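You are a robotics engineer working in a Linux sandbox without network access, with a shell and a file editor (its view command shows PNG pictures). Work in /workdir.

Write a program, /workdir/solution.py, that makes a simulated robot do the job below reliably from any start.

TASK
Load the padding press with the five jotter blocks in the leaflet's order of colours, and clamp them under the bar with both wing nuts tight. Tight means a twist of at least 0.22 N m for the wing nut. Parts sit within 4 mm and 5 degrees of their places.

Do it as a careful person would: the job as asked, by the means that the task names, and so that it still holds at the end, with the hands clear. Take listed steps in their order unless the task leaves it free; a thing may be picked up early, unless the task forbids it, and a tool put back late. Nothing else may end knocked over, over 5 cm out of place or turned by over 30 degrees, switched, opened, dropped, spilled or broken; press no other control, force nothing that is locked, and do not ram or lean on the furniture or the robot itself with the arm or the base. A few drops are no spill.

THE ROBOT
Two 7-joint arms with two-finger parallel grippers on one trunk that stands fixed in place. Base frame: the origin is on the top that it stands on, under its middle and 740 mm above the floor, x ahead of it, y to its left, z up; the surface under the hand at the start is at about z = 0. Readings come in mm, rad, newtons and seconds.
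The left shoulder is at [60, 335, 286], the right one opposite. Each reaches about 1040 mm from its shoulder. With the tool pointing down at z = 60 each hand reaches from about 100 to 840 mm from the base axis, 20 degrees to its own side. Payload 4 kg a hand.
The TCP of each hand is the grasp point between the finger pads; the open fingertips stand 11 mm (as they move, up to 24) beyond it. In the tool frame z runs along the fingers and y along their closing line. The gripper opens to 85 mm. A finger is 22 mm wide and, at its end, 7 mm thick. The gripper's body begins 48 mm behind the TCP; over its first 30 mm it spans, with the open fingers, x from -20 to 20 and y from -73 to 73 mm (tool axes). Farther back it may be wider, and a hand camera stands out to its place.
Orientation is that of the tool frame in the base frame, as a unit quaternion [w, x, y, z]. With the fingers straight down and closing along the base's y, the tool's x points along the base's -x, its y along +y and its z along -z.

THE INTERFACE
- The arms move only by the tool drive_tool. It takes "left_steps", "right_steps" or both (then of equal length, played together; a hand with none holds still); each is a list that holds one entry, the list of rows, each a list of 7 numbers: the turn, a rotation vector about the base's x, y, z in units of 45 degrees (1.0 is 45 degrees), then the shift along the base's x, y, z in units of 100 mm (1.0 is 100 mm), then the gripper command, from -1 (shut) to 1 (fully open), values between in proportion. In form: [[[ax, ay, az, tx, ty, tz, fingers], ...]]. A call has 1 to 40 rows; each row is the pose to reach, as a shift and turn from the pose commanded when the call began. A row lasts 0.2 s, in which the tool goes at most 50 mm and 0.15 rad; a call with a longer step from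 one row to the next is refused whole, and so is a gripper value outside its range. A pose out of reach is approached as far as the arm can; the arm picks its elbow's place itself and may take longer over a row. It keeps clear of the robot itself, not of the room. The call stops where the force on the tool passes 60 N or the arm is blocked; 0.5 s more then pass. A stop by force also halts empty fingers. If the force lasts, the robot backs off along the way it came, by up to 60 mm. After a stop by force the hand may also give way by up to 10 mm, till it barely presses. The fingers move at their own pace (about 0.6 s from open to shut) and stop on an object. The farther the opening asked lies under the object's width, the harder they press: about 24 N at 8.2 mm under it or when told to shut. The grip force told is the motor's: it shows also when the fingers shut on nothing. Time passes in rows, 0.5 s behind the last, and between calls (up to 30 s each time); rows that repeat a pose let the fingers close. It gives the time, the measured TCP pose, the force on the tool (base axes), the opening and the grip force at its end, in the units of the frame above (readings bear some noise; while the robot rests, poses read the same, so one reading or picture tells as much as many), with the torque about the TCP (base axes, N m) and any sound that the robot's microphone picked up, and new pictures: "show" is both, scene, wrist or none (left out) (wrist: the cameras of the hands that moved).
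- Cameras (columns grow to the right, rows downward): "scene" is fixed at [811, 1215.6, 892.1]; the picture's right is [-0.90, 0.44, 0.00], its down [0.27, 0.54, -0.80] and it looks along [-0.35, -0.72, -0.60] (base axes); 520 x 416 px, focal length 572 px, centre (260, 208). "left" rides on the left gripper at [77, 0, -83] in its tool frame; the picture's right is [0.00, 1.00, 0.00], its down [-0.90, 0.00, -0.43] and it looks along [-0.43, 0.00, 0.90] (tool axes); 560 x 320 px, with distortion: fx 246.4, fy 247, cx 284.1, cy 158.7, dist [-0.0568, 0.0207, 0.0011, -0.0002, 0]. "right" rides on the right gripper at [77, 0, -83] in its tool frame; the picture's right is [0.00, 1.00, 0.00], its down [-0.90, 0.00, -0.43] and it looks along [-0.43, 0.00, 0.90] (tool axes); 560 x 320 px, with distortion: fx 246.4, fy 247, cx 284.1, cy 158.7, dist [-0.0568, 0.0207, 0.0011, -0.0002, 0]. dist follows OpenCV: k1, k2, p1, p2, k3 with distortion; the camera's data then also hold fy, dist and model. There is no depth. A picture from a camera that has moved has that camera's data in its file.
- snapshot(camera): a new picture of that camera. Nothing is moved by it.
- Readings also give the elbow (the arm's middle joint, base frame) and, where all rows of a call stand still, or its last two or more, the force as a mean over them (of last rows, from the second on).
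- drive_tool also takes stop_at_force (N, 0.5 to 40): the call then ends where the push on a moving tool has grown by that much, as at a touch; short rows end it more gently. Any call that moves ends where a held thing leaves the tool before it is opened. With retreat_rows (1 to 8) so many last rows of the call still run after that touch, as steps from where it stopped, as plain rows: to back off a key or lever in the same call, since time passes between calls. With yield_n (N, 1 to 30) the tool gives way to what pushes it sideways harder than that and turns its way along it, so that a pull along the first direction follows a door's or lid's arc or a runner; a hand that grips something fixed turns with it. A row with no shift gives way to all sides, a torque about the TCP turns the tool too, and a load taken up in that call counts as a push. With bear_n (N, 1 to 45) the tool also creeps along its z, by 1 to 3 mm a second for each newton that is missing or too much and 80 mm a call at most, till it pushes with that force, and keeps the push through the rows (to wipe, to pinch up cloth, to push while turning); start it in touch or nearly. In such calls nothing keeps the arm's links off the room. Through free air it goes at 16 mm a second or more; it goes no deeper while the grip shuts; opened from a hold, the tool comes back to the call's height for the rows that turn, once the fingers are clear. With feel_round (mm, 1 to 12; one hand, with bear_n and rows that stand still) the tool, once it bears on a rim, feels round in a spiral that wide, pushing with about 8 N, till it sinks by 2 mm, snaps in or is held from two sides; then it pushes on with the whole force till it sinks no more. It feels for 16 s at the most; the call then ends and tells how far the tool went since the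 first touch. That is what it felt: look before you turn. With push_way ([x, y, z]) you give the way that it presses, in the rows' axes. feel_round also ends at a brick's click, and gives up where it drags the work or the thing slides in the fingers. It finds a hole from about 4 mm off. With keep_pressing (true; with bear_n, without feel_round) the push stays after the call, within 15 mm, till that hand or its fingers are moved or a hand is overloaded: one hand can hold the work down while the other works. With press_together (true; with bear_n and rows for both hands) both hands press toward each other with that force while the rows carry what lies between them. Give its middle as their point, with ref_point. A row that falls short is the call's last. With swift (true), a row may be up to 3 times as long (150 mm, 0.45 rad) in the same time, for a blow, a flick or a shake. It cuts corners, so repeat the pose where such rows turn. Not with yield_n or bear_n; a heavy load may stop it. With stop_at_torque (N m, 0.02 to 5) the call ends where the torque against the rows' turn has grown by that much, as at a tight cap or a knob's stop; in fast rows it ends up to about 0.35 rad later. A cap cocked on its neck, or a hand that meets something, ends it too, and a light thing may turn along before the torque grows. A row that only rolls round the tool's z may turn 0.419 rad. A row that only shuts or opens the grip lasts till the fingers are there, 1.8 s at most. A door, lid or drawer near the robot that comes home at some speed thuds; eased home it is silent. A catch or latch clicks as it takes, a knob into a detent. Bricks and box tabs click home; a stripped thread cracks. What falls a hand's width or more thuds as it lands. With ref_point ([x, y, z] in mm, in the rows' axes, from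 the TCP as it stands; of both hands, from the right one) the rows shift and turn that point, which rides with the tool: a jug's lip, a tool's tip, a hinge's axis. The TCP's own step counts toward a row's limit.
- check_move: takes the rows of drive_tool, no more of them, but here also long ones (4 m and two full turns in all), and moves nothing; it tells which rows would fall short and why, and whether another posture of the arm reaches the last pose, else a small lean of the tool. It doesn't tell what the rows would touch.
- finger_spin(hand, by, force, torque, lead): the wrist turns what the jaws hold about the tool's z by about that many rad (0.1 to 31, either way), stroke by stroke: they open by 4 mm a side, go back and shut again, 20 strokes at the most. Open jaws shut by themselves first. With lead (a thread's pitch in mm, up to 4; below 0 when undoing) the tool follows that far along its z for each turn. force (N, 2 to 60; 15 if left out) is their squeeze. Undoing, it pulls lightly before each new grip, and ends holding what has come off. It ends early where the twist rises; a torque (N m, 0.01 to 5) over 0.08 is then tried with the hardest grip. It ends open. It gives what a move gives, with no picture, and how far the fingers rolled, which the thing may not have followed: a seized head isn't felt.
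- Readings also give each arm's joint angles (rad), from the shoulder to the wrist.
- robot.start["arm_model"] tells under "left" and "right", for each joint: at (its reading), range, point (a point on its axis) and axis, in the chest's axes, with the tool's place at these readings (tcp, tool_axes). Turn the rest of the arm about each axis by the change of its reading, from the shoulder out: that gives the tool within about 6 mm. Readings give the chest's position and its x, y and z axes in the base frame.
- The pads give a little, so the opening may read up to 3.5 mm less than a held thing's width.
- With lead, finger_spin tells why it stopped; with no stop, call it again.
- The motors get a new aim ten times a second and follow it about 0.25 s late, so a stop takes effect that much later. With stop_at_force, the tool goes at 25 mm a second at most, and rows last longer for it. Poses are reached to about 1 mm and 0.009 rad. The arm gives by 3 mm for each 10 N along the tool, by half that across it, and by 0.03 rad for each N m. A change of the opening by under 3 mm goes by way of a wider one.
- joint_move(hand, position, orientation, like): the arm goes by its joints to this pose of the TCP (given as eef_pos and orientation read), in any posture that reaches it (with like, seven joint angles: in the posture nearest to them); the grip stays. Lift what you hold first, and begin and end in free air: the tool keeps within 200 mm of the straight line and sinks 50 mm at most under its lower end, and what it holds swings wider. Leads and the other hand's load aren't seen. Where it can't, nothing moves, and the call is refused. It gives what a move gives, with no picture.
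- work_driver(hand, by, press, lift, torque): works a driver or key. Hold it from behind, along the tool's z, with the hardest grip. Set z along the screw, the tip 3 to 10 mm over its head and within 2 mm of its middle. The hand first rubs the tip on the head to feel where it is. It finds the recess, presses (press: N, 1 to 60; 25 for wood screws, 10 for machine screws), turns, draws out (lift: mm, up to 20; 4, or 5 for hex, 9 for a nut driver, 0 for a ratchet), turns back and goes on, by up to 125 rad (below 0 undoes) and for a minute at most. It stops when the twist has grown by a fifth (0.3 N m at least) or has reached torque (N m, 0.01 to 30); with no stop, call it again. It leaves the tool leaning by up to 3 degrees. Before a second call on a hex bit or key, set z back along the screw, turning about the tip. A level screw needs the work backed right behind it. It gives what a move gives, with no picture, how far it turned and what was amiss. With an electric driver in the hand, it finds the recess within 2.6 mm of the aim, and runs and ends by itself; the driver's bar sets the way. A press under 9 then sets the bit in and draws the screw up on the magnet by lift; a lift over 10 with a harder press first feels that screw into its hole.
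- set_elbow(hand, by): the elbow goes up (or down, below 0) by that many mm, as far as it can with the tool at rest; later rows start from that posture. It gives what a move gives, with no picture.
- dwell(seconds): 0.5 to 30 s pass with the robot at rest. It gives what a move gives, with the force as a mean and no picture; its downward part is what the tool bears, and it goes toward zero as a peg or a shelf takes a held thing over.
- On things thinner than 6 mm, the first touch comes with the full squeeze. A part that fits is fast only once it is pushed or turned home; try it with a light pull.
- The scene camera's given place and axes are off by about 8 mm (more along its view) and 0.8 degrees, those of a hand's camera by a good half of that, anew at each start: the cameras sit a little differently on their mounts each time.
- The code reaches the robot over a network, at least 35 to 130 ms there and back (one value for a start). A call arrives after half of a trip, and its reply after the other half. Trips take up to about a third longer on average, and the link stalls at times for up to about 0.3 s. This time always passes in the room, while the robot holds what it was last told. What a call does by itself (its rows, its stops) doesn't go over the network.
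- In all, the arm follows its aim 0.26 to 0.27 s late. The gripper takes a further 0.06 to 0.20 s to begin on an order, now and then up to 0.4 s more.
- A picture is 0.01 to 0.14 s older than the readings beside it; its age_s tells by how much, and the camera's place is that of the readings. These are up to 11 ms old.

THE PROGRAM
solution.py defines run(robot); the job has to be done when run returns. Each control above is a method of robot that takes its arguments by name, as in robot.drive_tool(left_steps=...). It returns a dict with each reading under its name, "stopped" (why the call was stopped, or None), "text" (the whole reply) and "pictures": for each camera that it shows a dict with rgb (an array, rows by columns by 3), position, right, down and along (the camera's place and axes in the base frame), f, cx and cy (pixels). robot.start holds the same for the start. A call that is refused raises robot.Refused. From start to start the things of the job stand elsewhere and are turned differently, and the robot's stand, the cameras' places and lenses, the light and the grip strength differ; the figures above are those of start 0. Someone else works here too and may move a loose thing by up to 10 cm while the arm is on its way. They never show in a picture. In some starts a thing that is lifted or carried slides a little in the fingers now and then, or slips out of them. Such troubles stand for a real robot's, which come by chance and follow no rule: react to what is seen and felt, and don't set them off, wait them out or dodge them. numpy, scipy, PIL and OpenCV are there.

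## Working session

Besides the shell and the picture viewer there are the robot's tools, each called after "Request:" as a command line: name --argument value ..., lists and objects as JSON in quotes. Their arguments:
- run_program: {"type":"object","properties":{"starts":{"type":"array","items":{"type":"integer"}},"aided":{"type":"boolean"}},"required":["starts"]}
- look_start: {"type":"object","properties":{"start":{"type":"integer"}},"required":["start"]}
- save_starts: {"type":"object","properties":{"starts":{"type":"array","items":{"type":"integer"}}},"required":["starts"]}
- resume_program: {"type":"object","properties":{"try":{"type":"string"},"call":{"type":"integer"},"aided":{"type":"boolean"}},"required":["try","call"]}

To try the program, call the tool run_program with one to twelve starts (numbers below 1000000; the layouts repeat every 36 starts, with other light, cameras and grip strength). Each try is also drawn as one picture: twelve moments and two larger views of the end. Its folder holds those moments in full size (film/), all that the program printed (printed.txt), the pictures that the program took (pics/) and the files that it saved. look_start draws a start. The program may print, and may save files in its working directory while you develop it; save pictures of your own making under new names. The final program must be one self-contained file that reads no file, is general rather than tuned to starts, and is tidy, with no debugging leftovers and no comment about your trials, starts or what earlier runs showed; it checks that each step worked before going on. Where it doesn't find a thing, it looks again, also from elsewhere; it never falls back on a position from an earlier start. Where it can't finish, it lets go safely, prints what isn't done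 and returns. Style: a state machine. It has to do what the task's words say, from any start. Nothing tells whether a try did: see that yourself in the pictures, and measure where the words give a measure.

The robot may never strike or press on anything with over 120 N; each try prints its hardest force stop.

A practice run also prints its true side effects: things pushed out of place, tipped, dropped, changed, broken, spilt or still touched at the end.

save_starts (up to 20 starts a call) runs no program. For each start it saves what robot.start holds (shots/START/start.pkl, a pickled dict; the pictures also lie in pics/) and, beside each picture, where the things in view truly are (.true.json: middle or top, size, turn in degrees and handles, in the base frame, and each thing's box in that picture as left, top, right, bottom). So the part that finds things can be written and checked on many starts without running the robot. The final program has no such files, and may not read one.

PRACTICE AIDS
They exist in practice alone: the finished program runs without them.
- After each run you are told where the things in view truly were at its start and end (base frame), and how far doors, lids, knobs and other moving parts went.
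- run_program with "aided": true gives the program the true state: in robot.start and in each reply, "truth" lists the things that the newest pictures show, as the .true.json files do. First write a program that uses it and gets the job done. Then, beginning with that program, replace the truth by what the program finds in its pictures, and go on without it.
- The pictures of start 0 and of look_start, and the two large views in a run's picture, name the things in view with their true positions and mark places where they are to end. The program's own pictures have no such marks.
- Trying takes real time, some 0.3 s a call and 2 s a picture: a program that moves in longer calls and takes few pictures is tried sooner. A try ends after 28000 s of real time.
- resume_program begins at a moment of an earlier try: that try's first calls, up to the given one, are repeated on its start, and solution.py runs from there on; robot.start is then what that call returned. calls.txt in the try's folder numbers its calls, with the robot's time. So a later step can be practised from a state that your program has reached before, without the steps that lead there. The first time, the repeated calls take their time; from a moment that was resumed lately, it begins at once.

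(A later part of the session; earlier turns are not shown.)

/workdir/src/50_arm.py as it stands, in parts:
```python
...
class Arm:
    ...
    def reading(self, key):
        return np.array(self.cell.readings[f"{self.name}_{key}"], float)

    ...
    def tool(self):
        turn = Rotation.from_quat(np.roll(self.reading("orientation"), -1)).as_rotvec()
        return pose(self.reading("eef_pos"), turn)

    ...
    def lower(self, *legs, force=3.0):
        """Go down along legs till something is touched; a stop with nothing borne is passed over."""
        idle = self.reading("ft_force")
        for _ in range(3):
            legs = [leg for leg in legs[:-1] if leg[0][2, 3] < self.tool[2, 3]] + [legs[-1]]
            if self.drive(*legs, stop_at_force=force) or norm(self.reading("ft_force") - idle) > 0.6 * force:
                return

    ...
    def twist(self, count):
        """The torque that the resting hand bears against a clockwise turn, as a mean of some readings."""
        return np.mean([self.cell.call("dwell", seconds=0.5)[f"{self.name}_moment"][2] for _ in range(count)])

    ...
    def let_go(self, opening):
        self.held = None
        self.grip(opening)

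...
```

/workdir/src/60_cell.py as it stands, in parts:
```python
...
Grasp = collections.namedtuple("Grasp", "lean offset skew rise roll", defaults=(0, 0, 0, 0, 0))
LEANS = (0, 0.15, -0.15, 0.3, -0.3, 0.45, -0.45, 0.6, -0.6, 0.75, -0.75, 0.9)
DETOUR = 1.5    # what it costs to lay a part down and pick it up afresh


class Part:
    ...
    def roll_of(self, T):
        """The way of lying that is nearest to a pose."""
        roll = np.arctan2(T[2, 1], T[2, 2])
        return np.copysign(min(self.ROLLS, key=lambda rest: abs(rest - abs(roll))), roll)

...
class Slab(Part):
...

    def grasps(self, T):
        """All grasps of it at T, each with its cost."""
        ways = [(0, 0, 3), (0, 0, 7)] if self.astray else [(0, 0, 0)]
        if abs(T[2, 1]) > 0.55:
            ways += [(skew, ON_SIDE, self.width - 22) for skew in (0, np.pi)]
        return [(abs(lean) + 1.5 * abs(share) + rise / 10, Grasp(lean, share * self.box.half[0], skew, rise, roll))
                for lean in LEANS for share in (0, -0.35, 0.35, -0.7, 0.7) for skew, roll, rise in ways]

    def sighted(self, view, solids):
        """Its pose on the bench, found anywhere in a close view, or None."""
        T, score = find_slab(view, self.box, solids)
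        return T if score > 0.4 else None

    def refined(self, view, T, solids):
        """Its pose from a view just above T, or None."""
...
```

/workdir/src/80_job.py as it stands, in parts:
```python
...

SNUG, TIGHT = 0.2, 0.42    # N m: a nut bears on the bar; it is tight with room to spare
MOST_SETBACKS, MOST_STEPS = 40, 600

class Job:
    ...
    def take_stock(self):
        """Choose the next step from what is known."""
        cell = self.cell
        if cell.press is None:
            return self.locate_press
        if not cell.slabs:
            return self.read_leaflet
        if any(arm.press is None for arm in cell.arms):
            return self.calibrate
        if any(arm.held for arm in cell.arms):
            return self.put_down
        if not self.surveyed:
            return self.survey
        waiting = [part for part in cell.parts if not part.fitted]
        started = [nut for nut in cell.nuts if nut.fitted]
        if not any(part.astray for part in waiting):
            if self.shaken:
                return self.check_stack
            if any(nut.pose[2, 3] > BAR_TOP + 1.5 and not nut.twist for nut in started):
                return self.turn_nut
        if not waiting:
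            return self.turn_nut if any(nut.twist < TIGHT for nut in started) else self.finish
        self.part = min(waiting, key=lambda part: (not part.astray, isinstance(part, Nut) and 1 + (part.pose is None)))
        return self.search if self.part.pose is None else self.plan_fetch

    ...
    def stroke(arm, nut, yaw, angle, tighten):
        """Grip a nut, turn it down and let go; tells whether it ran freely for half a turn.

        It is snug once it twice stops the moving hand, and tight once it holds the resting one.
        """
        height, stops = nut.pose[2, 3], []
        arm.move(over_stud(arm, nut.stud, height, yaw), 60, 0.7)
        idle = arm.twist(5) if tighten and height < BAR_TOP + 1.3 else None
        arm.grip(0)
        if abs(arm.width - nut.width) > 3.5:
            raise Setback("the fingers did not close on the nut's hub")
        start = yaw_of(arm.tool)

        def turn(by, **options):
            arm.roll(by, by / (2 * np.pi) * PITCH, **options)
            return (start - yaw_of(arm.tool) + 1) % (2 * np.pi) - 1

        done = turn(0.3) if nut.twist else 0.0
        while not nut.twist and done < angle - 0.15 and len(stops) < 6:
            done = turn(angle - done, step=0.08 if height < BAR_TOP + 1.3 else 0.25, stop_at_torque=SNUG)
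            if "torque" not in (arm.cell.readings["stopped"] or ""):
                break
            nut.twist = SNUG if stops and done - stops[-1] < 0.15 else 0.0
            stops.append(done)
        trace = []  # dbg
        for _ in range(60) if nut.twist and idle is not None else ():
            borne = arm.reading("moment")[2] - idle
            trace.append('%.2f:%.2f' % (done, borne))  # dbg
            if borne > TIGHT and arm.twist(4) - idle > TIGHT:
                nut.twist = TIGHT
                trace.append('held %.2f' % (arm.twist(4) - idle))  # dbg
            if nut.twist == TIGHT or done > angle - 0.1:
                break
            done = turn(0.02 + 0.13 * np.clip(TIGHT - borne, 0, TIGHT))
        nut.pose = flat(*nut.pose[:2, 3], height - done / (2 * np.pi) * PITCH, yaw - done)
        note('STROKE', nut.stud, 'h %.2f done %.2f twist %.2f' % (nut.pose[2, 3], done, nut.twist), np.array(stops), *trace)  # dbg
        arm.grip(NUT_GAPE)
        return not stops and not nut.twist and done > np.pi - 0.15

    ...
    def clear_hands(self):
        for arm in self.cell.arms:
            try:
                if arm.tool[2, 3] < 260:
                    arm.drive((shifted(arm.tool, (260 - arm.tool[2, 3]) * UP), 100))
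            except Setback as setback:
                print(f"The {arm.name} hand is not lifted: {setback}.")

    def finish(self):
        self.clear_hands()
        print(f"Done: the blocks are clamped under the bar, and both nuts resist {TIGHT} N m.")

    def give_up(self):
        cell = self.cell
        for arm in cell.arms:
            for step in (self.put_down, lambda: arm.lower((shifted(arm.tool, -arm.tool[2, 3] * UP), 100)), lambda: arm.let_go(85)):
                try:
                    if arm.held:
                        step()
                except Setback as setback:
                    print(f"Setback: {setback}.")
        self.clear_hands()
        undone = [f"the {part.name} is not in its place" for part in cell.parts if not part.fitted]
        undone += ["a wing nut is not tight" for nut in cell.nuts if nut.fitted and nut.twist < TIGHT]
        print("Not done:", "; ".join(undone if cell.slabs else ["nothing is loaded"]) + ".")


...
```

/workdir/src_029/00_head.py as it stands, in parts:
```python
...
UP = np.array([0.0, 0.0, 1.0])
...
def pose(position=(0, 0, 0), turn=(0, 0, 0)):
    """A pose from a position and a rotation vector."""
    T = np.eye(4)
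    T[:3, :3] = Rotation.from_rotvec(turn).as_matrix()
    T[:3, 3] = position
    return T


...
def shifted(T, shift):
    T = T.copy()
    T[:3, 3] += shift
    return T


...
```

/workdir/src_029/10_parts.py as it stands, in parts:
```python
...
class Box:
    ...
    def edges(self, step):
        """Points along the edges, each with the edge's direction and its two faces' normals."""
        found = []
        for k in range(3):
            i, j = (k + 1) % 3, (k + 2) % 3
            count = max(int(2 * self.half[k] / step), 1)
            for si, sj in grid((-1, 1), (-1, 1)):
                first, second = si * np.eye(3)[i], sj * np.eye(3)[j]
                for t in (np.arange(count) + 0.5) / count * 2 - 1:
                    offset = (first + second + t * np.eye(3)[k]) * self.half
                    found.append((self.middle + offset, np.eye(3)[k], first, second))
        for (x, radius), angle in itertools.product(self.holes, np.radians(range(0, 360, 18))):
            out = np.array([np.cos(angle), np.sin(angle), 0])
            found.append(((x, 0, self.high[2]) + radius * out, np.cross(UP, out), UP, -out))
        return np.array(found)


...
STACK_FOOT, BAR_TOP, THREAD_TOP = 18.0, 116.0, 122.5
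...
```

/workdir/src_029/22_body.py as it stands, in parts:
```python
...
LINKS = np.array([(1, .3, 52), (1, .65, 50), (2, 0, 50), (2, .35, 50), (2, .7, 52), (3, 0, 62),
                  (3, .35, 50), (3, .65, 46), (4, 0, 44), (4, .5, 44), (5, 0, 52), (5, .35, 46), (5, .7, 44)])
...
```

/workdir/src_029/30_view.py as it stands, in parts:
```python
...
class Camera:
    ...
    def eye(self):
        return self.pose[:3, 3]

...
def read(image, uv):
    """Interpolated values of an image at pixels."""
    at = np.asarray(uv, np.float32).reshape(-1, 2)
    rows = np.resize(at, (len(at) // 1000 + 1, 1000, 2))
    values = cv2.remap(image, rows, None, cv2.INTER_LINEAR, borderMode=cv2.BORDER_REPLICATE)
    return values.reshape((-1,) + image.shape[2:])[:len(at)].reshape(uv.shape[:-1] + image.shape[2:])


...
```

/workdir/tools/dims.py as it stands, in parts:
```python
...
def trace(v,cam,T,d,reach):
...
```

```bash
cd /workdir && cat src/20_chain.py src/22_body.py src/30_view.py
```

```text
# ---------------------------------------------------------------- arm kinematics

class Chain:
    """Forward and inverse kinematics of one arm, from the robot's own arm model."""

    def __init__(self, model, chest):
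        self.limits = np.array(model["range"], float)
        self.points = np.array(model["point"] + [model["tcp"]], float) + chest
        self.axes = unit(np.array(model["axis"] + model["tool_axes"], float))
        for j in range(6, -1, -1):
            R = spins(self.axes[j], np.array([-model["at"][j]]))[0]
            self.points[j + 1:] = (self.points[j + 1:] - self.points[j]) @ R.T + self.points[j]
            self.axes[j + 1:] = self.axes[j + 1:] @ R.T
        self.tool = self.axes[7:].T
        self.signs = np.sign(self.axes[:7, 1] + self.axes[:7, 2])
        self.shoulder = np.r_[self.points[0, :2], self.points[1, 2]]
        self.refused = []    # postures that the robot would not go to
        self.upper, self.fore, self.hand = np.diff(self.points[[1, 3, 5, 7], 2])

    def forward(self, Q):
        """Joint points (the last is the TCP), joint axes and tool rotations for rows of angles."""
        Q = np.atleast_2d(Q)
        R = np.tile(np.eye(3), (len(Q), 1, 1))
        points, axes = [np.tile(self.points[0], (len(Q), 1))], []
        for j in range(7):
            axes.append(R @ self.axes[j])
            R = R @ spins(self.axes[j], Q[:, j])
            points.append(points[-1] + R @ (self.points[j + 1] - self.points[j]))
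        return np.stack(points, 1), np.stack(axes, 1), R @ self.tool

    def tool_at(self, q):
        points, _, R = self.forward(q)
        return pose(points[0, 7], Rotation.from_matrix(R[0]).as_rotvec())

    def settle(self, Q, T, rounds=5):
        """The postures nearest to Q that put the tool at T, and which of them do."""
        Q = np.atleast_2d(Q).copy()
        for _ in range(rounds):
            points, axes, R = self.forward(Q)
            turn = Rotation.from_matrix(T[:3, :3] @ R.transpose(0, 2, 1)).as_rotvec()
            error = np.c_[(T[:3, 3] - points[:, 7]) / 300, turn]
            J = np.concatenate([np.cross(axes, points[:, 7:] - points[:, :7]) / 300, axes], 2)
            damped = J.transpose(0, 2, 1) @ J + 1e-4 * np.eye(6)
            Q += np.clip((J @ np.linalg.solve(damped, error[..., None]))[..., 0], -0.4, 0.4)
        return Q, (norm(error) < 0.003) & (self.slack(Q) > 0.04)

    def folded(self, turn, lean, roll):
        """A posture with the tool downward and near the shoulder; the farther back the lean, the nearer."""
        bend = 1.4 - 0.9 * lean
        return np.r_[turn, np.array([lean, 0, bend, 0, np.pi - lean - bend]) * self.signs[1:6], roll]

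    def slack(self, Q):
        """How far the joint nearest to its end is from it."""
        return np.minimum(Q - self.limits[:, 0], self.limits[:, 1] - Q).min(-1)

    def postures(self, T, swivels=np.radians([0, -20, 20, -40, 40, -60, 60, -80, 80])):
        """Postures with the elbow up that reach T, and how far each one's elbow is swung aside."""
        reach = T[:3, 3] - self.hand * T[:3, 2] - self.shoulder
        d = norm(reach)
        cos_elbow = (d * d - self.upper ** 2 - self.fore ** 2) / (2 * self.upper * self.fore)
        if not np.cos(self.limits[3, 1]) < cos_elbow < 0.97:
            return np.zeros((0, 7)), np.zeros(0)
        along = reach / d
        side = unit(np.cross(UP, along))
        a = (d * d + self.upper ** 2 - self.fore ** 2) / (2 * d)
        out = np.outer(np.cos(swivels), np.cross(along, side)) + np.outer(np.sin(swivels), side)
        z = (a * along + np.sqrt(self.upper ** 2 - a * a) * out) / self.upper
        y = np.cross(out, along)
        upper = np.stack([np.cross(y, z), y, z], 2)
        elbow = np.full(len(z), np.arccos(cos_elbow))
        wrist = (upper @ spins(np.eye(3)[1], elbow)).transpose(0, 2, 1) @ T[:3, :3] @ self.tool.T
        Q = [np.c_[self.ball_joint(upper, s), elbow, self.ball_joint(wrist, 1)] for s in (1, -1)]
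        Q, swing = np.vstack(Q) * self.signs, np.abs(np.tile(swivels, 2))
        keep = (np.abs(Q[:, 2]) < 2.2) & (self.slack(Q) > -0.1)
        if not keep.any():
            return Q[keep], swing[keep]
        Q, good = self.settle(Q[keep], T)
        return Q[good], swing[keep][good]

    @staticmethod
    def ball_joint(R, sign):
        """The z-y-z angles of rotations, with a middle angle of the given sign."""
        first = np.arctan2(sign * R[:, 1, 2], sign * R[:, 0, 2])
        last = np.arctan2(sign * R[:, 2, 1], -sign * R[:, 2, 0])
        return np.c_[first, sign * np.arccos(np.clip(R[:, 2, 2], -1, 1)), last]


# ---------------------------------------------------------------- the robot's shape and the room

def beads(start, end, radius, count):
    """A row of spheres (x, y, z, radius)."""
    return np.c_[np.linspace(start, end, count), np.full(count, radius)]


MAST = np.vstack([[(0, 0, 25, 56), (0, 0, 70, 45), (-115, 0, 870, 90)],
                  beads((-80, 0, 110), (60, 0, 110), 33, 6), beads((0, 0, 130), (-155, 0, 770), 24, 22)])
# Spheres along an arm: the joint point that each follows, its share of the way to the next, its radius.
LINKS = np.array([(1, .3, 52), (1, .65, 50), (2, 0, 50), (2, .35, 50), (2, .7, 52), (3, 0, 62),
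                  (3, .35, 50), (3, .65, 46), (4, 0, 44), (4, .5, 44), (5, 0, 52), (5, .35, 46), (5, .7, 44)])


def fingertip(opening):
    """How far the fingertips stand beyond the TCP."""
    return 24.0 - 13.0 * (opening / 85.0) ** 2.4


def hand_spheres(opening, berth=0.0):
    """The gripper and its cameras in the tool frame, with a berth round all but the fingers."""
    y, z = opening / 2, fingertip(opening)
    finger = np.array([(-6, y + 3, z - 5, 5.5), (6, y + 3, z - 5, 5.5), (-4, y + 5, z - 16, 8),
                       (4, y + 5, z - 16, 8), (0, y + 11, z - 33, 14), (0, y + 10, z - 54, 20),
                       (0, 32 + y / 2, -66, 21), (0, 18, -70, 24), (80, 8, -94, 25), (48, 22, -165, 27)])
    body = [(0, 0, -105, 42), (0, 0, -145, 42), (52, 0, -122, 20)]
    spheres = np.vstack([finger, finger * (1, -1, 1, 1), body])
    spheres[:, 3] += berth * (spheres[:, 2] < -60)
    return spheres


def placed(T, spheres):
    return np.c_[apply(T, spheres[:, :3]), spheres[:, 3]]


def arm_spheres(chain, Q, hand):
    """The moving part of an arm for rows of joint angles."""
    points, _, R = chain.forward(Q)
    first = LINKS[:, 0].astype(int)
    links = points[:, first] + LINKS[:, 1, None] * (points[:, first + 1] - points[:, first])
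    centres = np.concatenate([links, hand[:, :3] @ R.transpose(0, 2, 1) + points[:, 7:]], 1)
    radii = np.broadcast_to(np.r_[LINKS[:, 2], hand[:, 3]], centres.shape[:2])
    return np.dstack([centres, radii])


def pedestal(chain):
    return np.vstack([beads(chain.shoulder * (1, 1, 0.1), chain.shoulder * (1, 1, 0.85), 52, 6), [*chain.shoulder, 62]])


def gaps(a, b):
    """The least gap between two sets of spheres, for each leading index."""
    squares = ((a[..., :3] ** 2).sum(-1)[..., None] + (b[..., :3] ** 2).sum(-1)[..., None, :]
               - 2 * a[..., :3] @ np.swapaxes(b[..., :3], -1, -2))
    return (np.sqrt(np.maximum(squares, 0)) - a[..., 3, None] - b[..., None, :, 3]).min((-1, -2))


def box_gaps(spheres, solids):
    """The least gap between spheres and solids (pose, box), for each leading index."""
    least = np.full(spheres.shape[:-2], np.inf)
    for T, box in solids:
        local = (spheres[..., :3] - T[:3, 3]) @ T[:3, :3]
        least = np.minimum(least, (box.distance(local) - spheres[..., 3]).min(-1))
    return least


def between(way, step):
    """Postures along a way, at most a step apart."""
    return np.vstack([np.linspace(a, b, int(np.abs(b - a).max() / step) + 2) for a, b in zip(way, way[1:])])


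class Space:
    """The room that one arm has, and ways through it."""

    def __init__(self, chain, hand, robot_parts, room, things):
        self.chain, self.hand, self.robot_parts, self.room, self.things = chain, hand, robot_parts, room, things
        self.pedestal = pedestal(chain)

    def gaps(self, Q):
        """For rows of joint angles, the least gap to the robot and the room, and that to the things."""
        spheres = arm_spheres(self.chain, Q, self.hand)
        wrist_on = spheres[:, len(LINKS) - 3:]
        wide = [gaps(wrist_on, self.pedestal), gaps(wrist_on, spheres[:, :4]),
                gaps(spheres, self.robot_parts), box_gaps(spheres, self.room)]
        wide += [100 * norm(np.atleast_2d(Q) - q) for q in self.chain.refused]
        return np.minimum.reduce(wide), box_gaps(spheres, self.things)

    def clearance(self, Q):
        wide, close = self.gaps(Q)
        return np.minimum(wide, close - 8)

    def route(self, start, goal, rng, zone=None):
        """Postures to pass from start to goal, if possible with a wide berth and the tool in a zone; or None."""
        ends = np.array([start, goal])
        at_ends = self.clearance(ends) - 2
        upright = min(0.75, -self.chain.forward(ends)[2][:, 2, 2].max() - 0.05)
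        slack = min(0.04, self.chain.slack(ends).min() - 0.005)
        outside = zone and zone[1].distance(apply(inverse(zone[0]), self.chain.forward(ends)[0][:, 7])).max()
        for margin, samples, bounded in [(20, 60, True)] * bool(zone) + [(22, 120, False), (10, 500, False)]:
            def free_part(a, b):
                Q = between([a, b], 0.035)
                points, _, turns = self.chain.forward(Q)
                needed = np.minimum((at_ends + margin * norm(Q[:, None] - ends)).min(1), margin)
                free = (-turns[:, 2, 2] >= upright) & (self.chain.slack(Q) > slack)
                if bounded:
                    free &= zone[1].distance(apply(inverse(zone[0]), points[:, 7])) < max(outside, 0) + 10
                for piece in np.array_split(np.arange(len(Q)), len(Q) // 20 + 1):
                    free[piece] &= self.clearance(Q[piece]) >= needed[piece]
                    if not free[piece].all():
                        return Q[:free.argmin()], False
                return Q, True

            way = grow_trees(start, goal, free_part, itertools.islice(self.samples(ends, rng), samples))
            if way:
                return shortened(way, free_part)[1:]
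        return None

    def samples(self, ends, rng):
        """Postures with the tool downward: above the two ends and folded at first, then ever farther afield."""
        tools = [self.chain.tool_at(q) for q in ends]
        for rise, near in itertools.product((70, 160), (0, 1)):
            yield self.chain.settle(ends[near], shifted(tools[near], rise * UP))[0][0]
        for lean, near in itertools.product((-0.2, -0.55), (0, 1)):
            yield self.chain.folded(ends[near, 0], lean, ends[near, 6])
        for attempt in range(3000):
            if attempt % 5 == 4:
                yield self.chain.folded(*rng.uniform((-3, -0.7, -3), (3, 0.1, 3)))
            spread, near = min(attempt / 80, 1.0), attempt // 2 % 2
            position = tools[near][:3, 3] + (tools[1 - near] - tools[near])[:3, 3] * rng.uniform(0, spread)
            position += rng.normal(0, 40 + 170 * spread, 3) * (1, 1, 0) + UP * rng.uniform(0, 100 + 250 * spread)
            yaw = yaw_of(tools[near]) + np.pi + rng.normal(0, 0.4 + 1.6 * spread)
            Q, _ = self.chain.postures(pointing_down(position, yaw, rng.normal(0, 0.2)), rng.normal(0, 0.5, 2))
            if len(Q):
                yield Q[norm(Q - ends[near]).argmin()]


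def grow_trees(start, goal, free_part, samples):
    """Grow ways from both ends toward the samples till they meet."""
    def extend(tree, target):
        way = min(tree, key=lambda way: norm((way[-1] - target) * (2, 2, 1, 1.5, 0.7, 0.7, 0.4)))
        Q, whole = free_part(way[-1], target)
        if whole or len(Q) > 4:
            tree.append(way + [target if whole else Q[-3]])
        return whole

    trees = [[[start]], [[goal]]]
    for count, sample in enumerate(itertools.chain([start], samples), 1):
        extend(trees[count % 2], sample)
        if extend(trees[1 - count % 2], trees[count % 2][-1][-1]):
            return trees[0][-1] + trees[1][-1][-2::-1]
    return None


def shortened(way, free_part):
    """The way without the postures that can be cut across."""
    kept, k = [way[0]], 0
    while k < len(way) - 1:
        k = next((j for j in range(len(way) - 1, k + 1, -1) if free_part(way[k], way[j])[1]), k + 1)
        kept.append(way[k])
    return kept

# ---------------------------------------------------------------- pictures

# Hue range in degrees and least saturation, once the bench is balanced to grey.
COLOURS = {"blue": (190, 222, 0.27), "green": (88, 150, 0.2), "yellow": (44.5, 80, 0.2),
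           "orange": (23, 44.5, 0.27), "pink": (280, 350, 0.16),
           "tan": (24.5, 44.5, 0.27), "brown": (5, 24, 0.27)}
# The hues of the leaflet's drawings, against its paper.
PRINTED_HUES = {"blue": 207, "green": 112, "yellow": 50, "orange": 23, "pink": 338}


class Camera:
    """A lens at a pose."""

    def __init__(self, lens, T):
        self.size = np.array(lens["rgb"].shape[1::-1])
        self.focal = np.array([lens["f"], lens.get("fy", lens["f"])], float)
        self.centre = np.array([lens["cx"], lens["cy"]], float)
        self.dist = np.array(lens.get("dist", np.zeros(5)), float)
        self.pose = T
        self.hidden = np.zeros(lens["rgb"].shape[:2], np.uint8)

    @property
    def eye(self):
        return self.pose[:3, 3]

    def project(self, points, camera=None):
        """Pixels of points; those outside the lens's field land far off the picture."""
        camera = self.pose if camera is None else camera
        local = (np.asarray(points, float) - camera[:3, 3]) @ camera[:3, :3]
        depth = np.maximum(local[..., 2], 1e-3)
        x, y = np.clip(local[..., 0] / depth, -9, 9), np.clip(local[..., 1] / depth, -9, 9)
        r2 = np.minimum(x * x + y * y, 3.0)
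        k1, k2, p1, p2, k3 = self.dist
        radial = 1 + r2 * (k1 + r2 * (k2 + r2 * k3))
        bent = np.stack([x * radial + 2 * p1 * x * y + p2 * (r2 + 2 * x * x),
                         y * radial + 2 * p2 * x * y + p1 * (r2 + 2 * y * y)], -1)
        return bent * self.focal + self.centre

    def rays(self, uv):
        K = np.array([[self.focal[0], 0, self.centre[0]], [0, self.focal[1], self.centre[1]], [0, 0, 1]])
        xy = cv2.undistortPoints(np.asarray(uv, float).reshape(-1, 1, 2), K, self.dist)[:, 0]
        return np.c_[xy, np.ones(len(xy))] @ self.pose[:3, :3].T

    def on_level(self, uv, z):
        """Where the pixels' rays meet a level plane."""
        rays = self.rays(uv)
        return self.eye + rays * ((z - self.eye[2]) / np.minimum(rays[:, 2], -1e-3))[:, None]

    def hide(self, spheres):
        """Mark the pixels that some spheres cover."""
        ways = spheres[:, :3] - self.eye
        ahead = ways @ self.pose[:3, 2] > 1.2 * spheres[:, 3]
        ways, radii = ways[ahead], spheres[ahead, 3]
        a = unit(np.cross(ways, self.pose[:3, 0]))
        b = unit(np.cross(ways, a))
        ring = np.exp(1j * np.linspace(0, 2 * np.pi, 10, endpoint=False))[:, None]
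        rims = (ways + self.eye)[:, None] + 1.1 * radii[:, None, None] * (ring.real * a[:, None] + ring.imag * b[:, None])
        for outline in self.project(rims):
            cv2.fillConvexPoly(self.hidden, outline.round().astype(np.int32), 1)

    def without(self, solids):
        """This camera with the pixels that some solids cover left out."""
        other = copy.copy(self)
        other.hidden = self.hidden.copy()
        for T, box in solids:
            points = apply(T, np.vstack([box.corners(), box.edges(12.0)[:, 0]]))
            points = points[unit(points - self.eye) @ self.pose[:3, 2] > 0.4]
            if len(points) > 2:
                cv2.fillConvexPoly(other.hidden, cv2.convexHull(self.project(points).round().astype(np.int32)), 1)
        return other

    def shows(self, uv, border=1):
        """Which pixels are in the picture and not covered by the robot."""
        inside = ((uv > border) & (uv < self.size - 1 - border)).all(-1)
        at = np.where(inside[..., None], uv + 0.5, 0).astype(int)
        return inside & (self.hidden[at[..., 1], at[..., 0]] == 0)

    def sees(self, points, solids=(), border=1):
        """Which points are in the picture with nothing in front of them."""
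        seen = self.shows(self.project(points), border)
        for T, box in solids:
            eye = apply(inverse(T), self.eye)
            seen &= box.entry(eye, apply(inverse(T), points) - eye) > 0.99
        return seen


def told_pose(picture):
    axes = np.array([picture["right"], picture["down"], picture["along"]], float).T
    return pose(picture["position"], Rotation.from_matrix(axes).as_rotvec())


def read(image, uv):
    """Interpolated values of an image at pixels."""
    at = np.asarray(uv, np.float32).reshape(-1, 2)
    rows = np.resize(at, (len(at) // 1000 + 1, 1000, 2))
    values = cv2.remap(image, rows, None, cv2.INTER_LINEAR, borderMode=cv2.BORDER_REPLICATE)
    return values.reshape((-1,) + image.shape[2:])[:len(at)].reshape(uv.shape[:-1] + image.shape[2:])


class View(Camera):
    """A picture, with the bench balanced to a middle grey; error is how far off its rays may point."""

    def __init__(self, picture, T, error):
        super().__init__(picture, T)
        self.error = error
        rgb = np.asarray(picture["rgb"], np.float32)
        self.rgb = rgb * self.gains(rgb[::5, ::5].reshape(-1, 3))
        self.hsv = cv2.cvtColor(cv2.GaussianBlur(self.rgb, (0, 0), 0.7), cv2.COLOR_RGB2HSV)
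        red, green, blue = cv2.split(self.rgb)
        self.tones = np.dstack([(red + green + blue) / 3, red - green, (red + green) / 2 - blue])
        self.patches = {}

    @staticmethod
    def gains(colours):
        low, high = colours.min(1), colours.max(1)
        greys = colours[(low > 50) & (high < 245) & (high - low < 0.22 * high)]
        if len(greys) < 50:
            return np.ones(3, np.float32)
        warmth = greys[:, 0] / greys[:, 1]
        bench = np.median(greys[np.abs(warmth - np.percentile(warmth, 30)) < 0.025], 0)
        return (128 / bench).astype(np.float32)

    def light(self):
        return cv2.GaussianBlur(np.log(self.tones[..., 0] + 20), (0, 0), 0.8)

    def grain(self):
        """The direction across edges, as cosine and sine of its double angle, faded where they are faint."""
        gy, gx = np.gradient(self.light)
        return np.dstack([gx * gx - gy * gy, 2 * gx * gy]) / (gx * gx + gy * gy + 0.03 ** 2)[..., None]

    def mask(self, colour):
        low, high, saturation = COLOURS[colour]
        hue, sat, value = cv2.split(self.hsv)
        return (hue > low) & (hue < high) & (sat > saturation) & (value > 35)

    def patch(self, colour):
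        """A colour's mask with soft edges."""
        if colour not in self.patches:
            self.patches[colour] = cv2.GaussianBlur(self.mask(colour).astype(np.float32), (0, 0), 0.8)
        return self.patches[colour]

    def blobs(self, colour, z, least_pixels=25):
        """Patches of a colour as rectangles on a level: pose, length, width, and whether cut off."""
        mask = cv2.morphologyEx((self.mask(colour) > self.hidden).astype(np.uint8), cv2.MORPH_OPEN, np.ones((3, 3)))
        for outline in cv2.findContours(mask, cv2.RETR_EXTERNAL, cv2.CHAIN_APPROX_NONE)[0]:
            if cv2.contourArea(outline) < least_pixels:
                continue
            uv = outline[:, 0].astype(float)
            (x, y), (a, b), angle = cv2.minAreaRect(self.on_level(uv, z)[:, :2].astype(np.float32))
            whole = self.shows(uv + 2 * unit(uv - uv.mean(0))).mean() > 0.97
            yield flat(x, y, 0, np.radians(angle + 90 * (b > a))), max(a, b), min(a, b), not whole
```

```bash
cd /workdir && cat src/35_fit.py src/40_find.py src/42_slab.py
```

```text
# ---------------------------------------------------------------- fitting shapes to edges

ROUGH, FINE = (14, 14, 10, 7, 5), (3, 2, 2)


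def edge_marks(view, T, box, reach, solids):
    """Where a picture shows a box's edges, within reach pixels of where they are expected.

    A long reach goes by the outline of the box's colour, a short one by any sharp step.
    Gives the edge points, the ways across them in the picture, the places along those, and weights.
    """
    points, along, first, second = box.edges(4.0).transpose(1, 0, 2)
    to_eye = unit(apply(inverse(T), view.eye) - points)
    a, b = (to_eye * first).sum(1), (to_eye * second).sum(1)
    rough = reach > max(FINE)
    if rough:
        keep = (a * b < 0) & (box.distance(points + second) > 0.5)
    else:
        keep = (np.maximum(a, b) > 0.05) & (points[:, 2] > box.low[2])
    keep &= view.sees(apply(T, points + 0.3 * (first + second)), solids, 3)
    points, along, outward = points[keep], along[keep], (first + second)[keep]
    uv = view.project(apply(T, points))
    tangent = view.project(apply(T, points + along)) - uv
    weight, tangent = np.minimum(norm(tangent), 1.0), unit(tangent)
    across = tangent[:, ::-1] * (1, -1)
    across *= np.sign(((view.project(apply(T, points + outward)) - uv) * across).sum(1))[:, None]
    if not len(points):
        return points, across, weight, weight
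    steps = np.linspace(-reach - 1, reach + 1, 45)
    strip = uv[:, None, None] + steps[:, None, None] * across[:, None, None] + [[-1.5], [0], [1.5]] * tangent[:, None, None]
    if rough:
        profile = read(view.patch(box.colour), strip).mean(2)
        strength = np.maximum(profile[:, :-4] - profile[:, 4:], 0) * 2 * view.shows(strip[:, 4:, 1])
    else:
        profile = read(view.tones, strip).mean(2)
        strength = norm(profile[:, :-8] - profile[:, 8:]) / 20
    steps = steps[(45 - strength.shape[1]) // 2:][:strength.shape[1]]
    peak = (strength * np.exp(-0.5 * (steps / reach) ** 2)).argmax(1)
    height = strength[np.arange(len(peak)), peak]
    crest = np.maximum(strength - height[:, None] / 2, 0) * (np.abs(steps - steps[peak, None]) < 1.3)
    place = (uv * across).sum(1) + crest @ steps / (crest.sum(1) + 1e-9)
    found = (height > 0.25) & (peak > 0) & (peak < len(steps) - 1)
    return points, across, place, weight * np.minimum(height, 1) * found + 1e-9


def fit(views, boxes, T, spread, solids=(), reaches=ROUGH + FINE, mount_spread=np.zeros(6)):
    """Move a shape from pose T until its edges lie on those in the views.

    The spreads tell how far off the pose and the cameras' common mount may be, in their own axes.
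    Gives the pose, the change of the mount, and the share and the number of edge points that agree.
    """
    spread, x = np.r_[spread, mount_spread], np.zeros(12)
    free, cameras = np.flatnonzero(spread), [view.pose for view in views]

    def poses(x):
        change = x * spread
        return T @ pose(change[:3], change[3:6]), pose(change[6:9], change[9:])

    def misses(x):
        thing, mount = poses(x)
        return np.concatenate([(view.project(apply(thing, points), camera @ mount) * across).sum(1) - place
                               for view, camera, (points, across, place, _) in zip(views, cameras, marks)])

    for reach in reaches:
        thing = poses(x)[0]
        hiding = list(solids) + [(thing, box) for box in boxes]
        marks = [[np.concatenate(part) for part in zip(*[edge_marks(view, thing, box, reach, hiding)
                                                         for box in boxes if box.colour])] for view in views]
        trust, miss = np.concatenate([mark[3] for mark in marks]), misses(x)
        J = np.array([(misses(x + 1e-3 * np.eye(12)[k]) - miss) / 1e-3 for k in free]).T
        step = np.zeros(len(free))
        for scale in reach * np.geomspace(1, 0.25, 8):
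            weight = trust / (scale ** 2 + (miss + J @ step) ** 2) / 4
            step = np.linalg.solve(J.T @ (J * weight[:, None]) + np.eye(len(free)), -J.T @ (weight * miss) - x[free])
        x[free] += step
        for view, camera in zip(views, cameras):
            view.pose = camera @ poses(x)[1]
    agree = (np.abs(misses(x)) < 1.0) & (trust > 0.05)
    return *poses(x), agree.sum() / max(len(agree), 1), agree.sum()

# ---------------------------------------------------------------- finding the press and the leaflet

def match(views, layers, poses):
    """How well each level pose explains the views.

    A layer is a set of points of the thing, the shade that is read at them, and a weight.
    """
    turns = spins(UP, poses[:, 2])
    score = np.zeros(len(poses))
    for points, shade, weight in layers:
        world = points @ turns.transpose(0, 2, 1) + np.c_[poses[:, :2], np.zeros(len(poses))][:, None]
        total, count = 0.0, 0.1 * len(points)
        for view in views:
            uv = view.project(world)
            seen = view.shows(uv)
            total = total + (read(view.patch(shade), uv) * seen).sum(1)
            count = count + seen.sum(1)
        score += weight * total / count
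    return score


def best_match(views, layers, poses, steps):
    """The best of some level poses, improved in ever smaller steps, and its score."""
    for scale in (1, 0.5, 0.25):
        best = poses[match(views, layers, poses).argmax()]
        poses = best + grid(*[(-1, -0.5, 0, 0.5, 1)] * 3) * steps * scale
    score = match(views, layers, poses)
    x, y, yaw = poses[score.argmax()]
    return flat(x, y, 0, yaw), score.max()


def sketch_press(views):
    """The rough pose of the press, by its colours; or None."""
    top = np.r_[grid(range(-100, 101, 25), (-48, -25), [PLATE_TOP]), grid((-100, 0, 100), (0, 25, 48), [PLATE_TOP])]
    around = np.r_[grid(range(-100, 101, 50), (-80, 80), [10]), grid((-135, 135), (-40, 0, 40), [10])]
    guides = np.r_[grid((-50, 50), [36], (50, 70, 90)), grid((-62, 62), (12, 30), (50, 70, 90))]
    layers = [(top, "tan", 1), (around, "tan", -1), (guides, "brown", 0.6)]
    seeds = [T[:2, 3] for view in views for T, length, width, _ in view.blobs("tan", PLATE_TOP, 60)
             if 120 < length < 330 and 40 < width < 230 and norm(T[:2, 3]) < 900]
    if not seeds:
        return None
    spots = np.unique(np.round((np.array(seeds)[:, None] + grid(*[(-30, 0, 30)] * 2)) / 30).reshape(-1, 2), axis=0)
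    poses = np.array([(x, y, yaw) for x, y in spots * 30 for yaw in np.radians(range(0, 360, 15))])
    T, score = best_match(views, layers, poses, (24, 24, 0.2))
    return T if score > 0.9 else None


def fit_press(views, T):
    """Fit the press, and the camera's mount along with it."""
    return fit(views, PRESS, T, (20, 20, 0, 0, 0, 0.15), mount_spread=(4, 4, 7, 0.01, 0.01, 0.01))


def find_press(views):
    """The pose of the press, or None where no view bears it out."""
    rough, found = sketch_press(views), []
    for view in views if rough is not None else ():
        if view.sees(apply(rough, PLATE.edges(25.0)[:, 0])).mean() > 0.3:
            T, _, share, count = fit_press([copy.copy(view)], rough)
            if share > 0.65 and count > 130:
                found.append((count / view.error, T))
    return max(found, key=first)[1] if found else None


def on_sheet(points):
    """Points of the sheet in the leaflet's frame."""
    return apply(SHEET_POSE, np.c_[points, np.zeros(len(points))])


def find_leaflet(view, press):
    """The pose of the leaflet, by its rows of drawings on blank paper, and how well it matches."""
    light = cv2.GaussianBlur(np.log(view.rgb.min(2) + 5), (0, 0), 1.2)
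    view.patches["paper"] = np.clip(3 * (light - cv2.GaussianBlur(light, (0, 0), 14)), -1, 0.5)
    ink = (PANELS[:, None] + [(0, 0), (-16, -3), (14, -5), (-6, 12)]).reshape(-1, 2)
    blank = (PANELS[:, None] + [(-20, -38), (20, -38), (-20, 44), (20, 42), (40, 20)]).reshape(-1, 2)
    title, margins = grid(range(-180, 181, 40), [282]), grid((-206, 206), range(20, 290, 40))
    layers = [(on_sheet(points), "paper", weight)
              for points, weight in ((blank, 1), (ink, -1), (title, -0.2), (margins, 0.2))]
    poses = grid(range(-240, 241, 14), range(20, 350, 14), np.radians(range(-24, 25, 4)))
    poses = np.c_[apply(press, poses * (1, 1, 0))[:, :2], poses[:, 2] + yaw_of(press)]
    return best_match([view], layers, poses, (12, 12, 0.06))


def read_steps(view, leaflet):
    """The block colours that a view shows, by step; empty unless they fit the leaflet's layout."""
    steps = {}
    for step, icon in enumerate(STEP_ICONS):
        uv = view.project(apply(leaflet, on_sheet(icon + grid(range(-18, 19, 2), range(-14, 15, 2)))))
        if view.shows(uv).mean() < 0.8:
            continue
        colours = read(view.rgb, uv)[view.shows(uv)] + 1
        colours /= np.median(colours[colours.sum(1) >= np.percentile(colours.sum(1), 60)], 0)
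        chroma = np.ptp(colours, axis=1)
        vivid = colours[chroma >= np.percentile(chroma, 95)].mean(0)
        hue = cv2.cvtColor(vivid[None, None], cv2.COLOR_RGB2HSV)[0, 0, 0]
        off, steps[step] = min((abs(wrap(hue - printed, 360)), name) for name, printed in PRINTED_HUES.items())
        if off > 22 or np.ptp(vivid) < 0.13:
            return {}
    return steps if len(set(steps.values())) == len(steps) >= 3 else {}


# ---------------------------------------------------------------- finding the loose parts

def shows_colour(view, T, box, unseen=0.0):
    """The share of a slab's top that has its colour in a view."""
    uv = view.project(apply(T, grid(*[np.linspace(6 - half, half - 6, 7) for half in box.half[:2]], [box.high[2]])))
    shown = view.shows(uv)
    return read(view.patch(box.colour), uv)[shown].mean() if shown.mean() > 0.25 + 0.5 * unseen else unseen


def find_slab(view, box, solids):
    """The pose of a block or the bar on the bench and how well it matches, or None and 0."""
    view, (a, b), top = view.without(solids), box.half[:2], box.high[2]
    inside = grid(np.linspace(-a + 7, a - 7, 7), (-b + 6, 0, b - 6), [top])
    beside = grid(np.linspace(-a, a, 6), (-b - 14, b + 14), [top / 2])
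    beyond = grid((-a - 14, a + 14), (-b + 8, 0, b - 8), [top / 2])
    layers = [(inside, box.colour, 1), (beside, box.colour, -0.8), (beyond, box.colour, -0.8)]
    best = (None, 0.0)
    for seed, length, width, _ in view.blobs(box.colour, top, 40):
        if length < a or width < b * 0.7 or norm(seed[:2, 3]) > 1100:
            continue
        poses = grid(*[(-30, -15, 0, 15, 30)] * 2, np.radians(range(0, 180, 15))) + (*seed[:2, 3], 0)
        T, score = best_match([view], layers, poses, (12, 12, 0.2))
        if score > 0.45:
            T, _, share, count = fit([view], [box], T, (15, 15, 0, 0, 0, 0.2), solids, (7, 5) + FINE)
            whole = view.sees(apply(T, inside)).mean()
            if share > 0.5 and score * whole > best[1]:
                best = (T, score * whole)
    return best
```

```bash
cd /workdir && cp -r src src_031 && python3 - <<'EOF'
import re
def sub(f, a, b, n=1):
    s = open(f).read(); assert s.count(a) >= 1, (f, a); 
    if n == 1: assert s.count(a) == 1, (f, a, s.count(a))
    open(f, 'w').write(s.replace(a, b))

J = 'src/80_job.py'
sub(J, '''        idle = arm.twist(5) if tighten and height < BAR_TOP + 1.3 else None
''', '''        nearly_down = nut.twist or height < BAR_TOP + 1.3
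        idle = arm.twist(5) if tighten and nearly_down else None
''')
sub(J, "step=0.08 if height < BAR_TOP + 1.3 else 0.25", "step=0.08 if nearly_down else 0.25")
sub(J, '''        for _ in range(60) if nut.twist and idle is not None else ():
            borne = arm.reading("moment")[2] - idle
            trace.append('%.2f:%.2f' % (done, borne))  # dbg
            if borne > TIGHT and arm.twist(4) - idle > TIGHT:
                nut.twist = TIGHT
                trace.append('held %.2f' % (arm.twist(4) - idle))  # dbg
            if nut.twist == TIGHT or done > angle - 0.1:
                break
            done = turn(0.02 + 0.13 * np.clip(TIGHT - borne, 0, TIGHT))
''', '''        for _ in range(60):
            if nut.twist != SNUG or idle is None or done > angle - 0.1:
                break
            borne = arm.reading("moment")[2] - idle
            trace.append('%.2f:%.2f' % (done, borne))  # dbg
            if borne > TIGHT and arm.twist(4) - idle > TIGHT:
                nut.twist = TIGHT
                trace.append('held %.2f' % (arm.twist(4) - idle))  # dbg
            else:
                done = turn(0.02 + 0.13 * np.clip(TIGHT - borne, 0, TIGHT))
''')
sub(J, '''    def finish(self):
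        self.clear_hands()
''', '''    def finish(self):
        if not all(nut.clamps() for nut in self.cell.nuts):
            return self.give_up()
        self.clear_hands()
''')
sub(J, '''["a wing nut is not tight" for nut in cell.nuts if nut.fitted and nut.twist < TIGHT]''',
       '''["a wing nut is not tight on the bar" for nut in cell.nuts if nut.fitted and not nut.clamps()]''')
sub(J, '''SNUG, TIGHT = 0.2, 0.42    # N m: a nut bears on the bar; it is tight with room to spare
''', '')
sub(J, '''        cell = self.cell
        for arm in cell.arms:
            for step in (self.put_down, lambda: arm.lower((shifted(arm.tool, -arm.tool[2, 3] * UP), 100)), lambda: arm.let_go(85)):
                try:
                    if arm.held:
                        step()
                except Setback as setback:
                    print(f"Setback: {setback}.")
''', '''        """Lay down what is held, lift the hands and tell what is left."""
        cell = self.cell
        for arm in cell.arms:
            ways_to_let_go = (self.put_down,
                              lambda: arm.lower((shifted(arm.tool, -arm.tool[2, 3] * UP), 100)),
                              lambda: arm.let_go(85))
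            for step in ways_to_let_go:
                try:
                    if arm.held:
                        step()
                except Setback as setback:
                    print(f"Setback: {setback}.")
''')
sub(J, '''        self.part = min(waiting, key=lambda part: (not part.astray, isinstance(part, Nut) and 1 + (part.pose is None)))
''', '''        # A part that has gone astray is fetched first; then the slabs in their order, then the nuts.
        self.part = min(waiting, key=lambda part: (not part.astray, isinstance(part, Nut) and 1 + (part.pose is None)))
''')

C = 'src/60_cell.py'
sub(C, '''DETOUR = 1.5    # what it costs to lay a part down and pick it up afresh
''', '''DETOUR = 1.5               # what it costs to lay a part down and pick it up afresh
SNUG, TIGHT = 0.2, 0.42    # N m: a nut bears on the bar; it is tight with room to spare
''')
sub(C, '''    def grasps(self, T):
        """All grasps of it at T; a fallen one is best taken by its wing tips, so that the hand can stand it up."""
        roll, skews = abs(self.roll_of(T)), np.radians(range(-75, 91, 15))
        if roll:
            def ways(lean):
                return ([(np.clip(5 * (roll - righted), 0, 2 * DETOUR), skew, -0.7)
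                         for skew, righted in ((-np.pi / 2, 0.9 + lean), (np.pi / 2, 1.3 - lean))]
                        + [(4 * DETOUR, skew + end, 0) for skew in skews[1:-1:2] for end in (0, np.pi)])
        else:
            def ways(lean):
                return [(abs(skew) + abs(np.sin(2 * skew)), skew, 1.0 * self.astray) for skew in skews]
        return [(cost + abs(lean) + abs(offset) / 6, Grasp(lean, offset, skew, rise, roll))
                for lean in LEANS + (1.1,) for offset in (0, -5, 5) for cost, skew, rise in ways(lean)]
''', '''    def clamps(self):
        return self.fitted and self.twist >= TIGHT and self.pose[2, 3] < BAR_TOP + 3

    def grasps(self, T):
        """All grasps of it at T, each with its cost."""
        roll = abs(self.roll_of(T))
        return [(cost + abs(lean) + abs(offset) / 6, Grasp(lean, offset, skew, rise, roll))
                for lean in LEANS + (1.1,) for offset in (0, -5, 5) for cost, skew, rise in self.skews(roll, lean)]

    def skews(self, roll, lean):
        """Cost, skew and rise of the ways to meet it; a fallen one is best stood up by its wing tips."""
        skews = np.radians(range(-75, 91, 15))
        if not roll:
            return [(abs(skew) + abs(np.sin(2 * skew)), skew, 1.0 * self.astray) for skew in skews]
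        by_tips = [(np.clip(5 * (roll - righted), 0, 2 * DETOUR), skew, -0.7)
                   for skew, righted in ((-np.pi / 2, 0.9 + lean), (np.pi / 2, 1.3 - lean))]
        return by_tips + [(4 * DETOUR, skew + end, 0) for skew in skews[1:-1:2] for end in (0, np.pi)]
''')

P = 'src/10_parts.py'
sub(P, '''                first, second = si * np.eye(3)[i], sj * np.eye(3)[j]
                for t in (np.arange(count) + 0.5) / count * 2 - 1:
                    offset = (first + second + t * np.eye(3)[k]) * self.half
                    found.append((self.middle + offset, np.eye(3)[k], first, second))
''', '''                along, front, side = np.eye(3)[k], si * np.eye(3)[i], sj * np.eye(3)[j]
                for t in (np.arange(count) + 0.5) / count * 2 - 1:
                    found.append((self.middle + (front + side + t * along) * self.half, along, front, side))
''')
F = 'src/35_fit.py'
sub(F, "points, along, first, second = box", "points, along, front, side = box")
sub(F, "(to_eye * first).sum(1), (to_eye * second).sum(1)", "(to_eye * front).sum(1), (to_eye * side).sum(1)")
sub(F, "points + second)", "points + side)")
sub(F, "(first + second)", "(front + side)", 2)
sub('src/20_chain.py', '''        first = np.arctan2(sign * R[:, 1, 2], sign * R[:, 0, 2])
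        last = np.arctan2(sign * R[:, 2, 1], -sign * R[:, 2, 0])
        return np.c_[first, sign * np.arccos(np.clip(R[:, 2, 2], -1, 1)), last]
''', '''        turn = np.arctan2(sign * R[:, 1, 2], sign * R[:, 0, 2])
        roll = np.arctan2(sign * R[:, 2, 1], -sign * R[:, 2, 0])
        return np.c_[turn, sign * np.arccos(np.clip(R[:, 2, 2], -1, 1)), roll]
''')
sub('src/22_body.py', '''    first = LINKS[:, 0].astype(int)
    links = points[:, first] + LINKS[:, 1, None] * (points[:, first + 1] - points[:, first])
''', '''    joint = LINKS[:, 0].astype(int)
    links = points[:, joint] + LINKS[:, 1, None] * (points[:, joint + 1] - points[:, joint])
''')
EOF
cat > tools/final.sh <<'EOF'
#!/bin/bash
# builds the program without the debugging lines; usage: final.sh [target]
cd /workdir; cat src/*.py | grep -v '# dbg' | python3 -c "
import re, sys
s = re.sub(r'\n+(# -{20,})', r'\n\n\n\1', sys.stdin.read())
s = re.sub(r'\n{4,}', '\n\n\n', s)
sys.stdout.write(s.rstrip() + '\n')" > ${1:-solution.py}; python3 -m py_compile ${1:-solution.py} && wc -l ${1:-solution.py}
EOF
chmod +x tools/final.sh; tools/final.sh /tmp/final.py; awk 'length > 120' /tmp/final.py | wc -l; awk 'length > 130 {print NR": "length}' /tmp/final.py; python3 -m pyflakes /tmp/final.py 2>&1 | head; python3 - <<'EOF'
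import ast, collections, re
s = open('/tmp/final.py').read(); t = ast.parse(s)
words = collections.Counter(re.findall(r'\w+', s))
names = [n.name for n in ast.walk(t) if isinstance(n, (ast.FunctionDef, ast.ClassDef))] + [n.id for n in ast.walk(t) if isinstance(n, ast.Name) and isinstance(n.ctx, ast.Store)] + [n.attr for n in ast.walk(t) if isinstance(n, ast.Attribute) and isinstance(n.ctx, ast.Store)]
print([n for n in set(names) if words[n] < 2])
for f in ast.walk(t):
    if isinstance(f, ast.FunctionDef):
        st = {n.id for n in ast.walk(f) if isinstance(n, ast.Name) and isinstance(n.ctx, ast.Store)} | {a.arg for a in f.args.args}
        ld = {n.id for n in ast.walk(f) if isinstance(n, ast.Name) and isinstance(n.ctx, ast.Load)}
        if st - ld - {'_', 'self'}: print(f.name, st - ld - {'_', 'self'})
EOF
```

```text
2243 /tmp/final.py
30
1031: 131
1211: 135
1578: 132
python3.13: No module named pyflakes
[]
find_slab {'count'}
fit_nut {'wings'}
in_hand {'count'}
refined {'solids'}
see_seated {'count'}
see_on_stud {'wings'}
```

```bash
cd /workdir && grep -nE '^.{121,}$' src/*.py | grep -v '# dbg'
```

```text
src/30_view.py:58:        rims = (ways + self.eye)[:, None] + 1.1 * radii[:, None, None] * (ring.real * a[:, None] + ring.imag * b[:, None])
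src/35_fit.py:32:    strip = uv[:, None, None] + steps[:, None, None] * across[:, None, None] + [[-1.5], [0], [1.5]] * tangent[:, None, None]
src/44_nut.py:15:        found += [(a + share * (b - a), unit(b - a)) for a, b, along in zip(corners, corners[1:], shares) for share in along]
src/44_nut.py:21:                          [((x * side, y, 21.5), (0, 1, 0)) for x, side, y in grid(WING[1:3, 0], (-1, 1), (-0.7, 0.7))]])
src/44_nut.py:58:    return T, *[np.mean([outline_match(view, outline, T[None])[0] for view in views]) for outline in (HUB_OUTLINE, WING_OUTLINE)]
src/44_nut.py:64:    dark = (view.light == ndimage.minimum_filter(view.light, 3)) & (view.light < ndimage.uniform_filter(view.light, 11) - 0.02)
src/44_nut.py:67:    near = (bores[norm(bores - view.eye) < reach, None] + grid((-1.6, 0, 1.6), (-1.6, 0, 1.6), [-HUB_TOP])).reshape(-1, 3)
src/46_stray.py:23:    change[:, :3, :3], change[:, :3, 3] = turns, size * rng.normal(0, 1, (len(poses), 3)) + box.middle - turns @ box.middle
src/46_stray.py:112:        edges += [(circle(BORE_RADIUS, z, 8), face), (circle(HUB_RADIUS, z, 16), 0.28 * (face + circle(1, 0, 16)[:, 0]))]
src/46_stray.py:118:                      for roll, spin, height in ((0, 0, 11), (ON_SIDE, 0.26, 9), (ON_SIDE, -0.26, 9), (ON_WINGS, 0, 7.5))
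src/46_stray.py:142:    return points[(np.abs(points[:, 2] - 9 - ground) < 2) & (norm(points - view.eye) < 400) & view.sees(points, solids, 8)]
src/46_stray.py:158:        near = [each for each in views if each is view or each.sees(points, solids).mean() > 0.85 and apart(T, each.pose)[0] < 340]
src/46_stray.py:164:        best = climb(score, jostled(np.repeat(T[None], 200, 0), box, 1.5, rng), box, (1.5, 1.1, 0.8, 0.5, 0.3), rng, 8)[0]
src/50_arm.py:99:        rows = [[*(4 / np.pi * np.asarray(turn)), *(np.asarray(shift) / 100), self.opening / 42.5 - 1] for turn, shift in steps]
src/50_arm.py:109:                steps.append((turn_between(start, pose(turn=share * turn) @ last), last[:3, 3] + share * shift - start[:3, 3]))
src/50_arm.py:171:        Q = np.array([self.chain.folded(turn, lean, roll) for turn in np.radians(range(-165, 166, 15)) for lean in (0.1, -0.2, -0.55)])
src/50_arm.py:197:        camera.hide(np.vstack([placed(T, hand_spheres(self.width)), MAST, pedestal(self.chain), pedestal(self.other.chain)]))
src/60_cell.py:105:            rims = np.vstack([circle(radius, self.box.high[2], 24) + [(x, 0, 0), (0, 0, 0)] for x, radius in self.box.holes])
src/60_cell.py:221:        solids = [(self.press, box) for box in PRESS] + [(part.pose, part.box) for part in parts if part.pose is not None]
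src/60_cell.py:324:            return camera.sees(outline, self.things(part)).mean() / norm(camera.eye - T[:3, 3]) * self.rng.uniform(0.9, 1)
src/60_cell.py:334:        aims = [(centre, distance, yaw, 0.25) for centre in [*chosen, self.press[:3, 3]] for yaw in yaws for distance in (270, 340)]
src/70_plan.py:89:    for (extra, arm, grasp), (cramped, gape, berth), end in itertools.product(sorted(choices, key=first), LEEWAYS, (0, 1)):
src/70_plan.py:114:    room = sum(room_around(cell, slab, np.array([placed(shifted(slab.pose, share * shift), spheres) for shift in shifts]))
src/70_plan.py:120:        tools = [pointing_down(top, yaw, lean) @ pose(-fingertip(DRAG_GAPE) * UP) for yaw in np.radians(range(0, 360, 45))]
src/70_plan.py:135:    off_range = {each: np.maximum(np.abs(norm((spots - each.chain.shoulder)[:, :2]) - 470) - 150, 0) for each in cell.arms}
src/80_job.py:105:                    for x in (-90, 0, 90) for distance in (370, 470) for yaw in range(0, 181, 30) for lean in (0, -0.25, -0.5)]
src/80_job.py:353:        T, _, share, count = fit([view], [slab.box], slab.pose, (3, 3, 1, 0.02, 0.02, 0.05), self.cell.things(slab), (5,) + FINE)
src/80_job.py:366:        turns = [(plan_turn(arm, nut, stud, THREAD_TOP, np.radians(range(0, 360, 30)), 4.7), stud) for stud in cell.free_studs()]
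src/80_job.py:367:        turn, stud = min((option for option in turns if option[0]), key=lambda option: option[0].cost, default=(None, None))
src/80_job.py:411:            turn = cheapest(turn and turn._replace(cost=turn.cost + 1.5 * (turn.reach.arm is not cell.busy)) for turn in turns)
```

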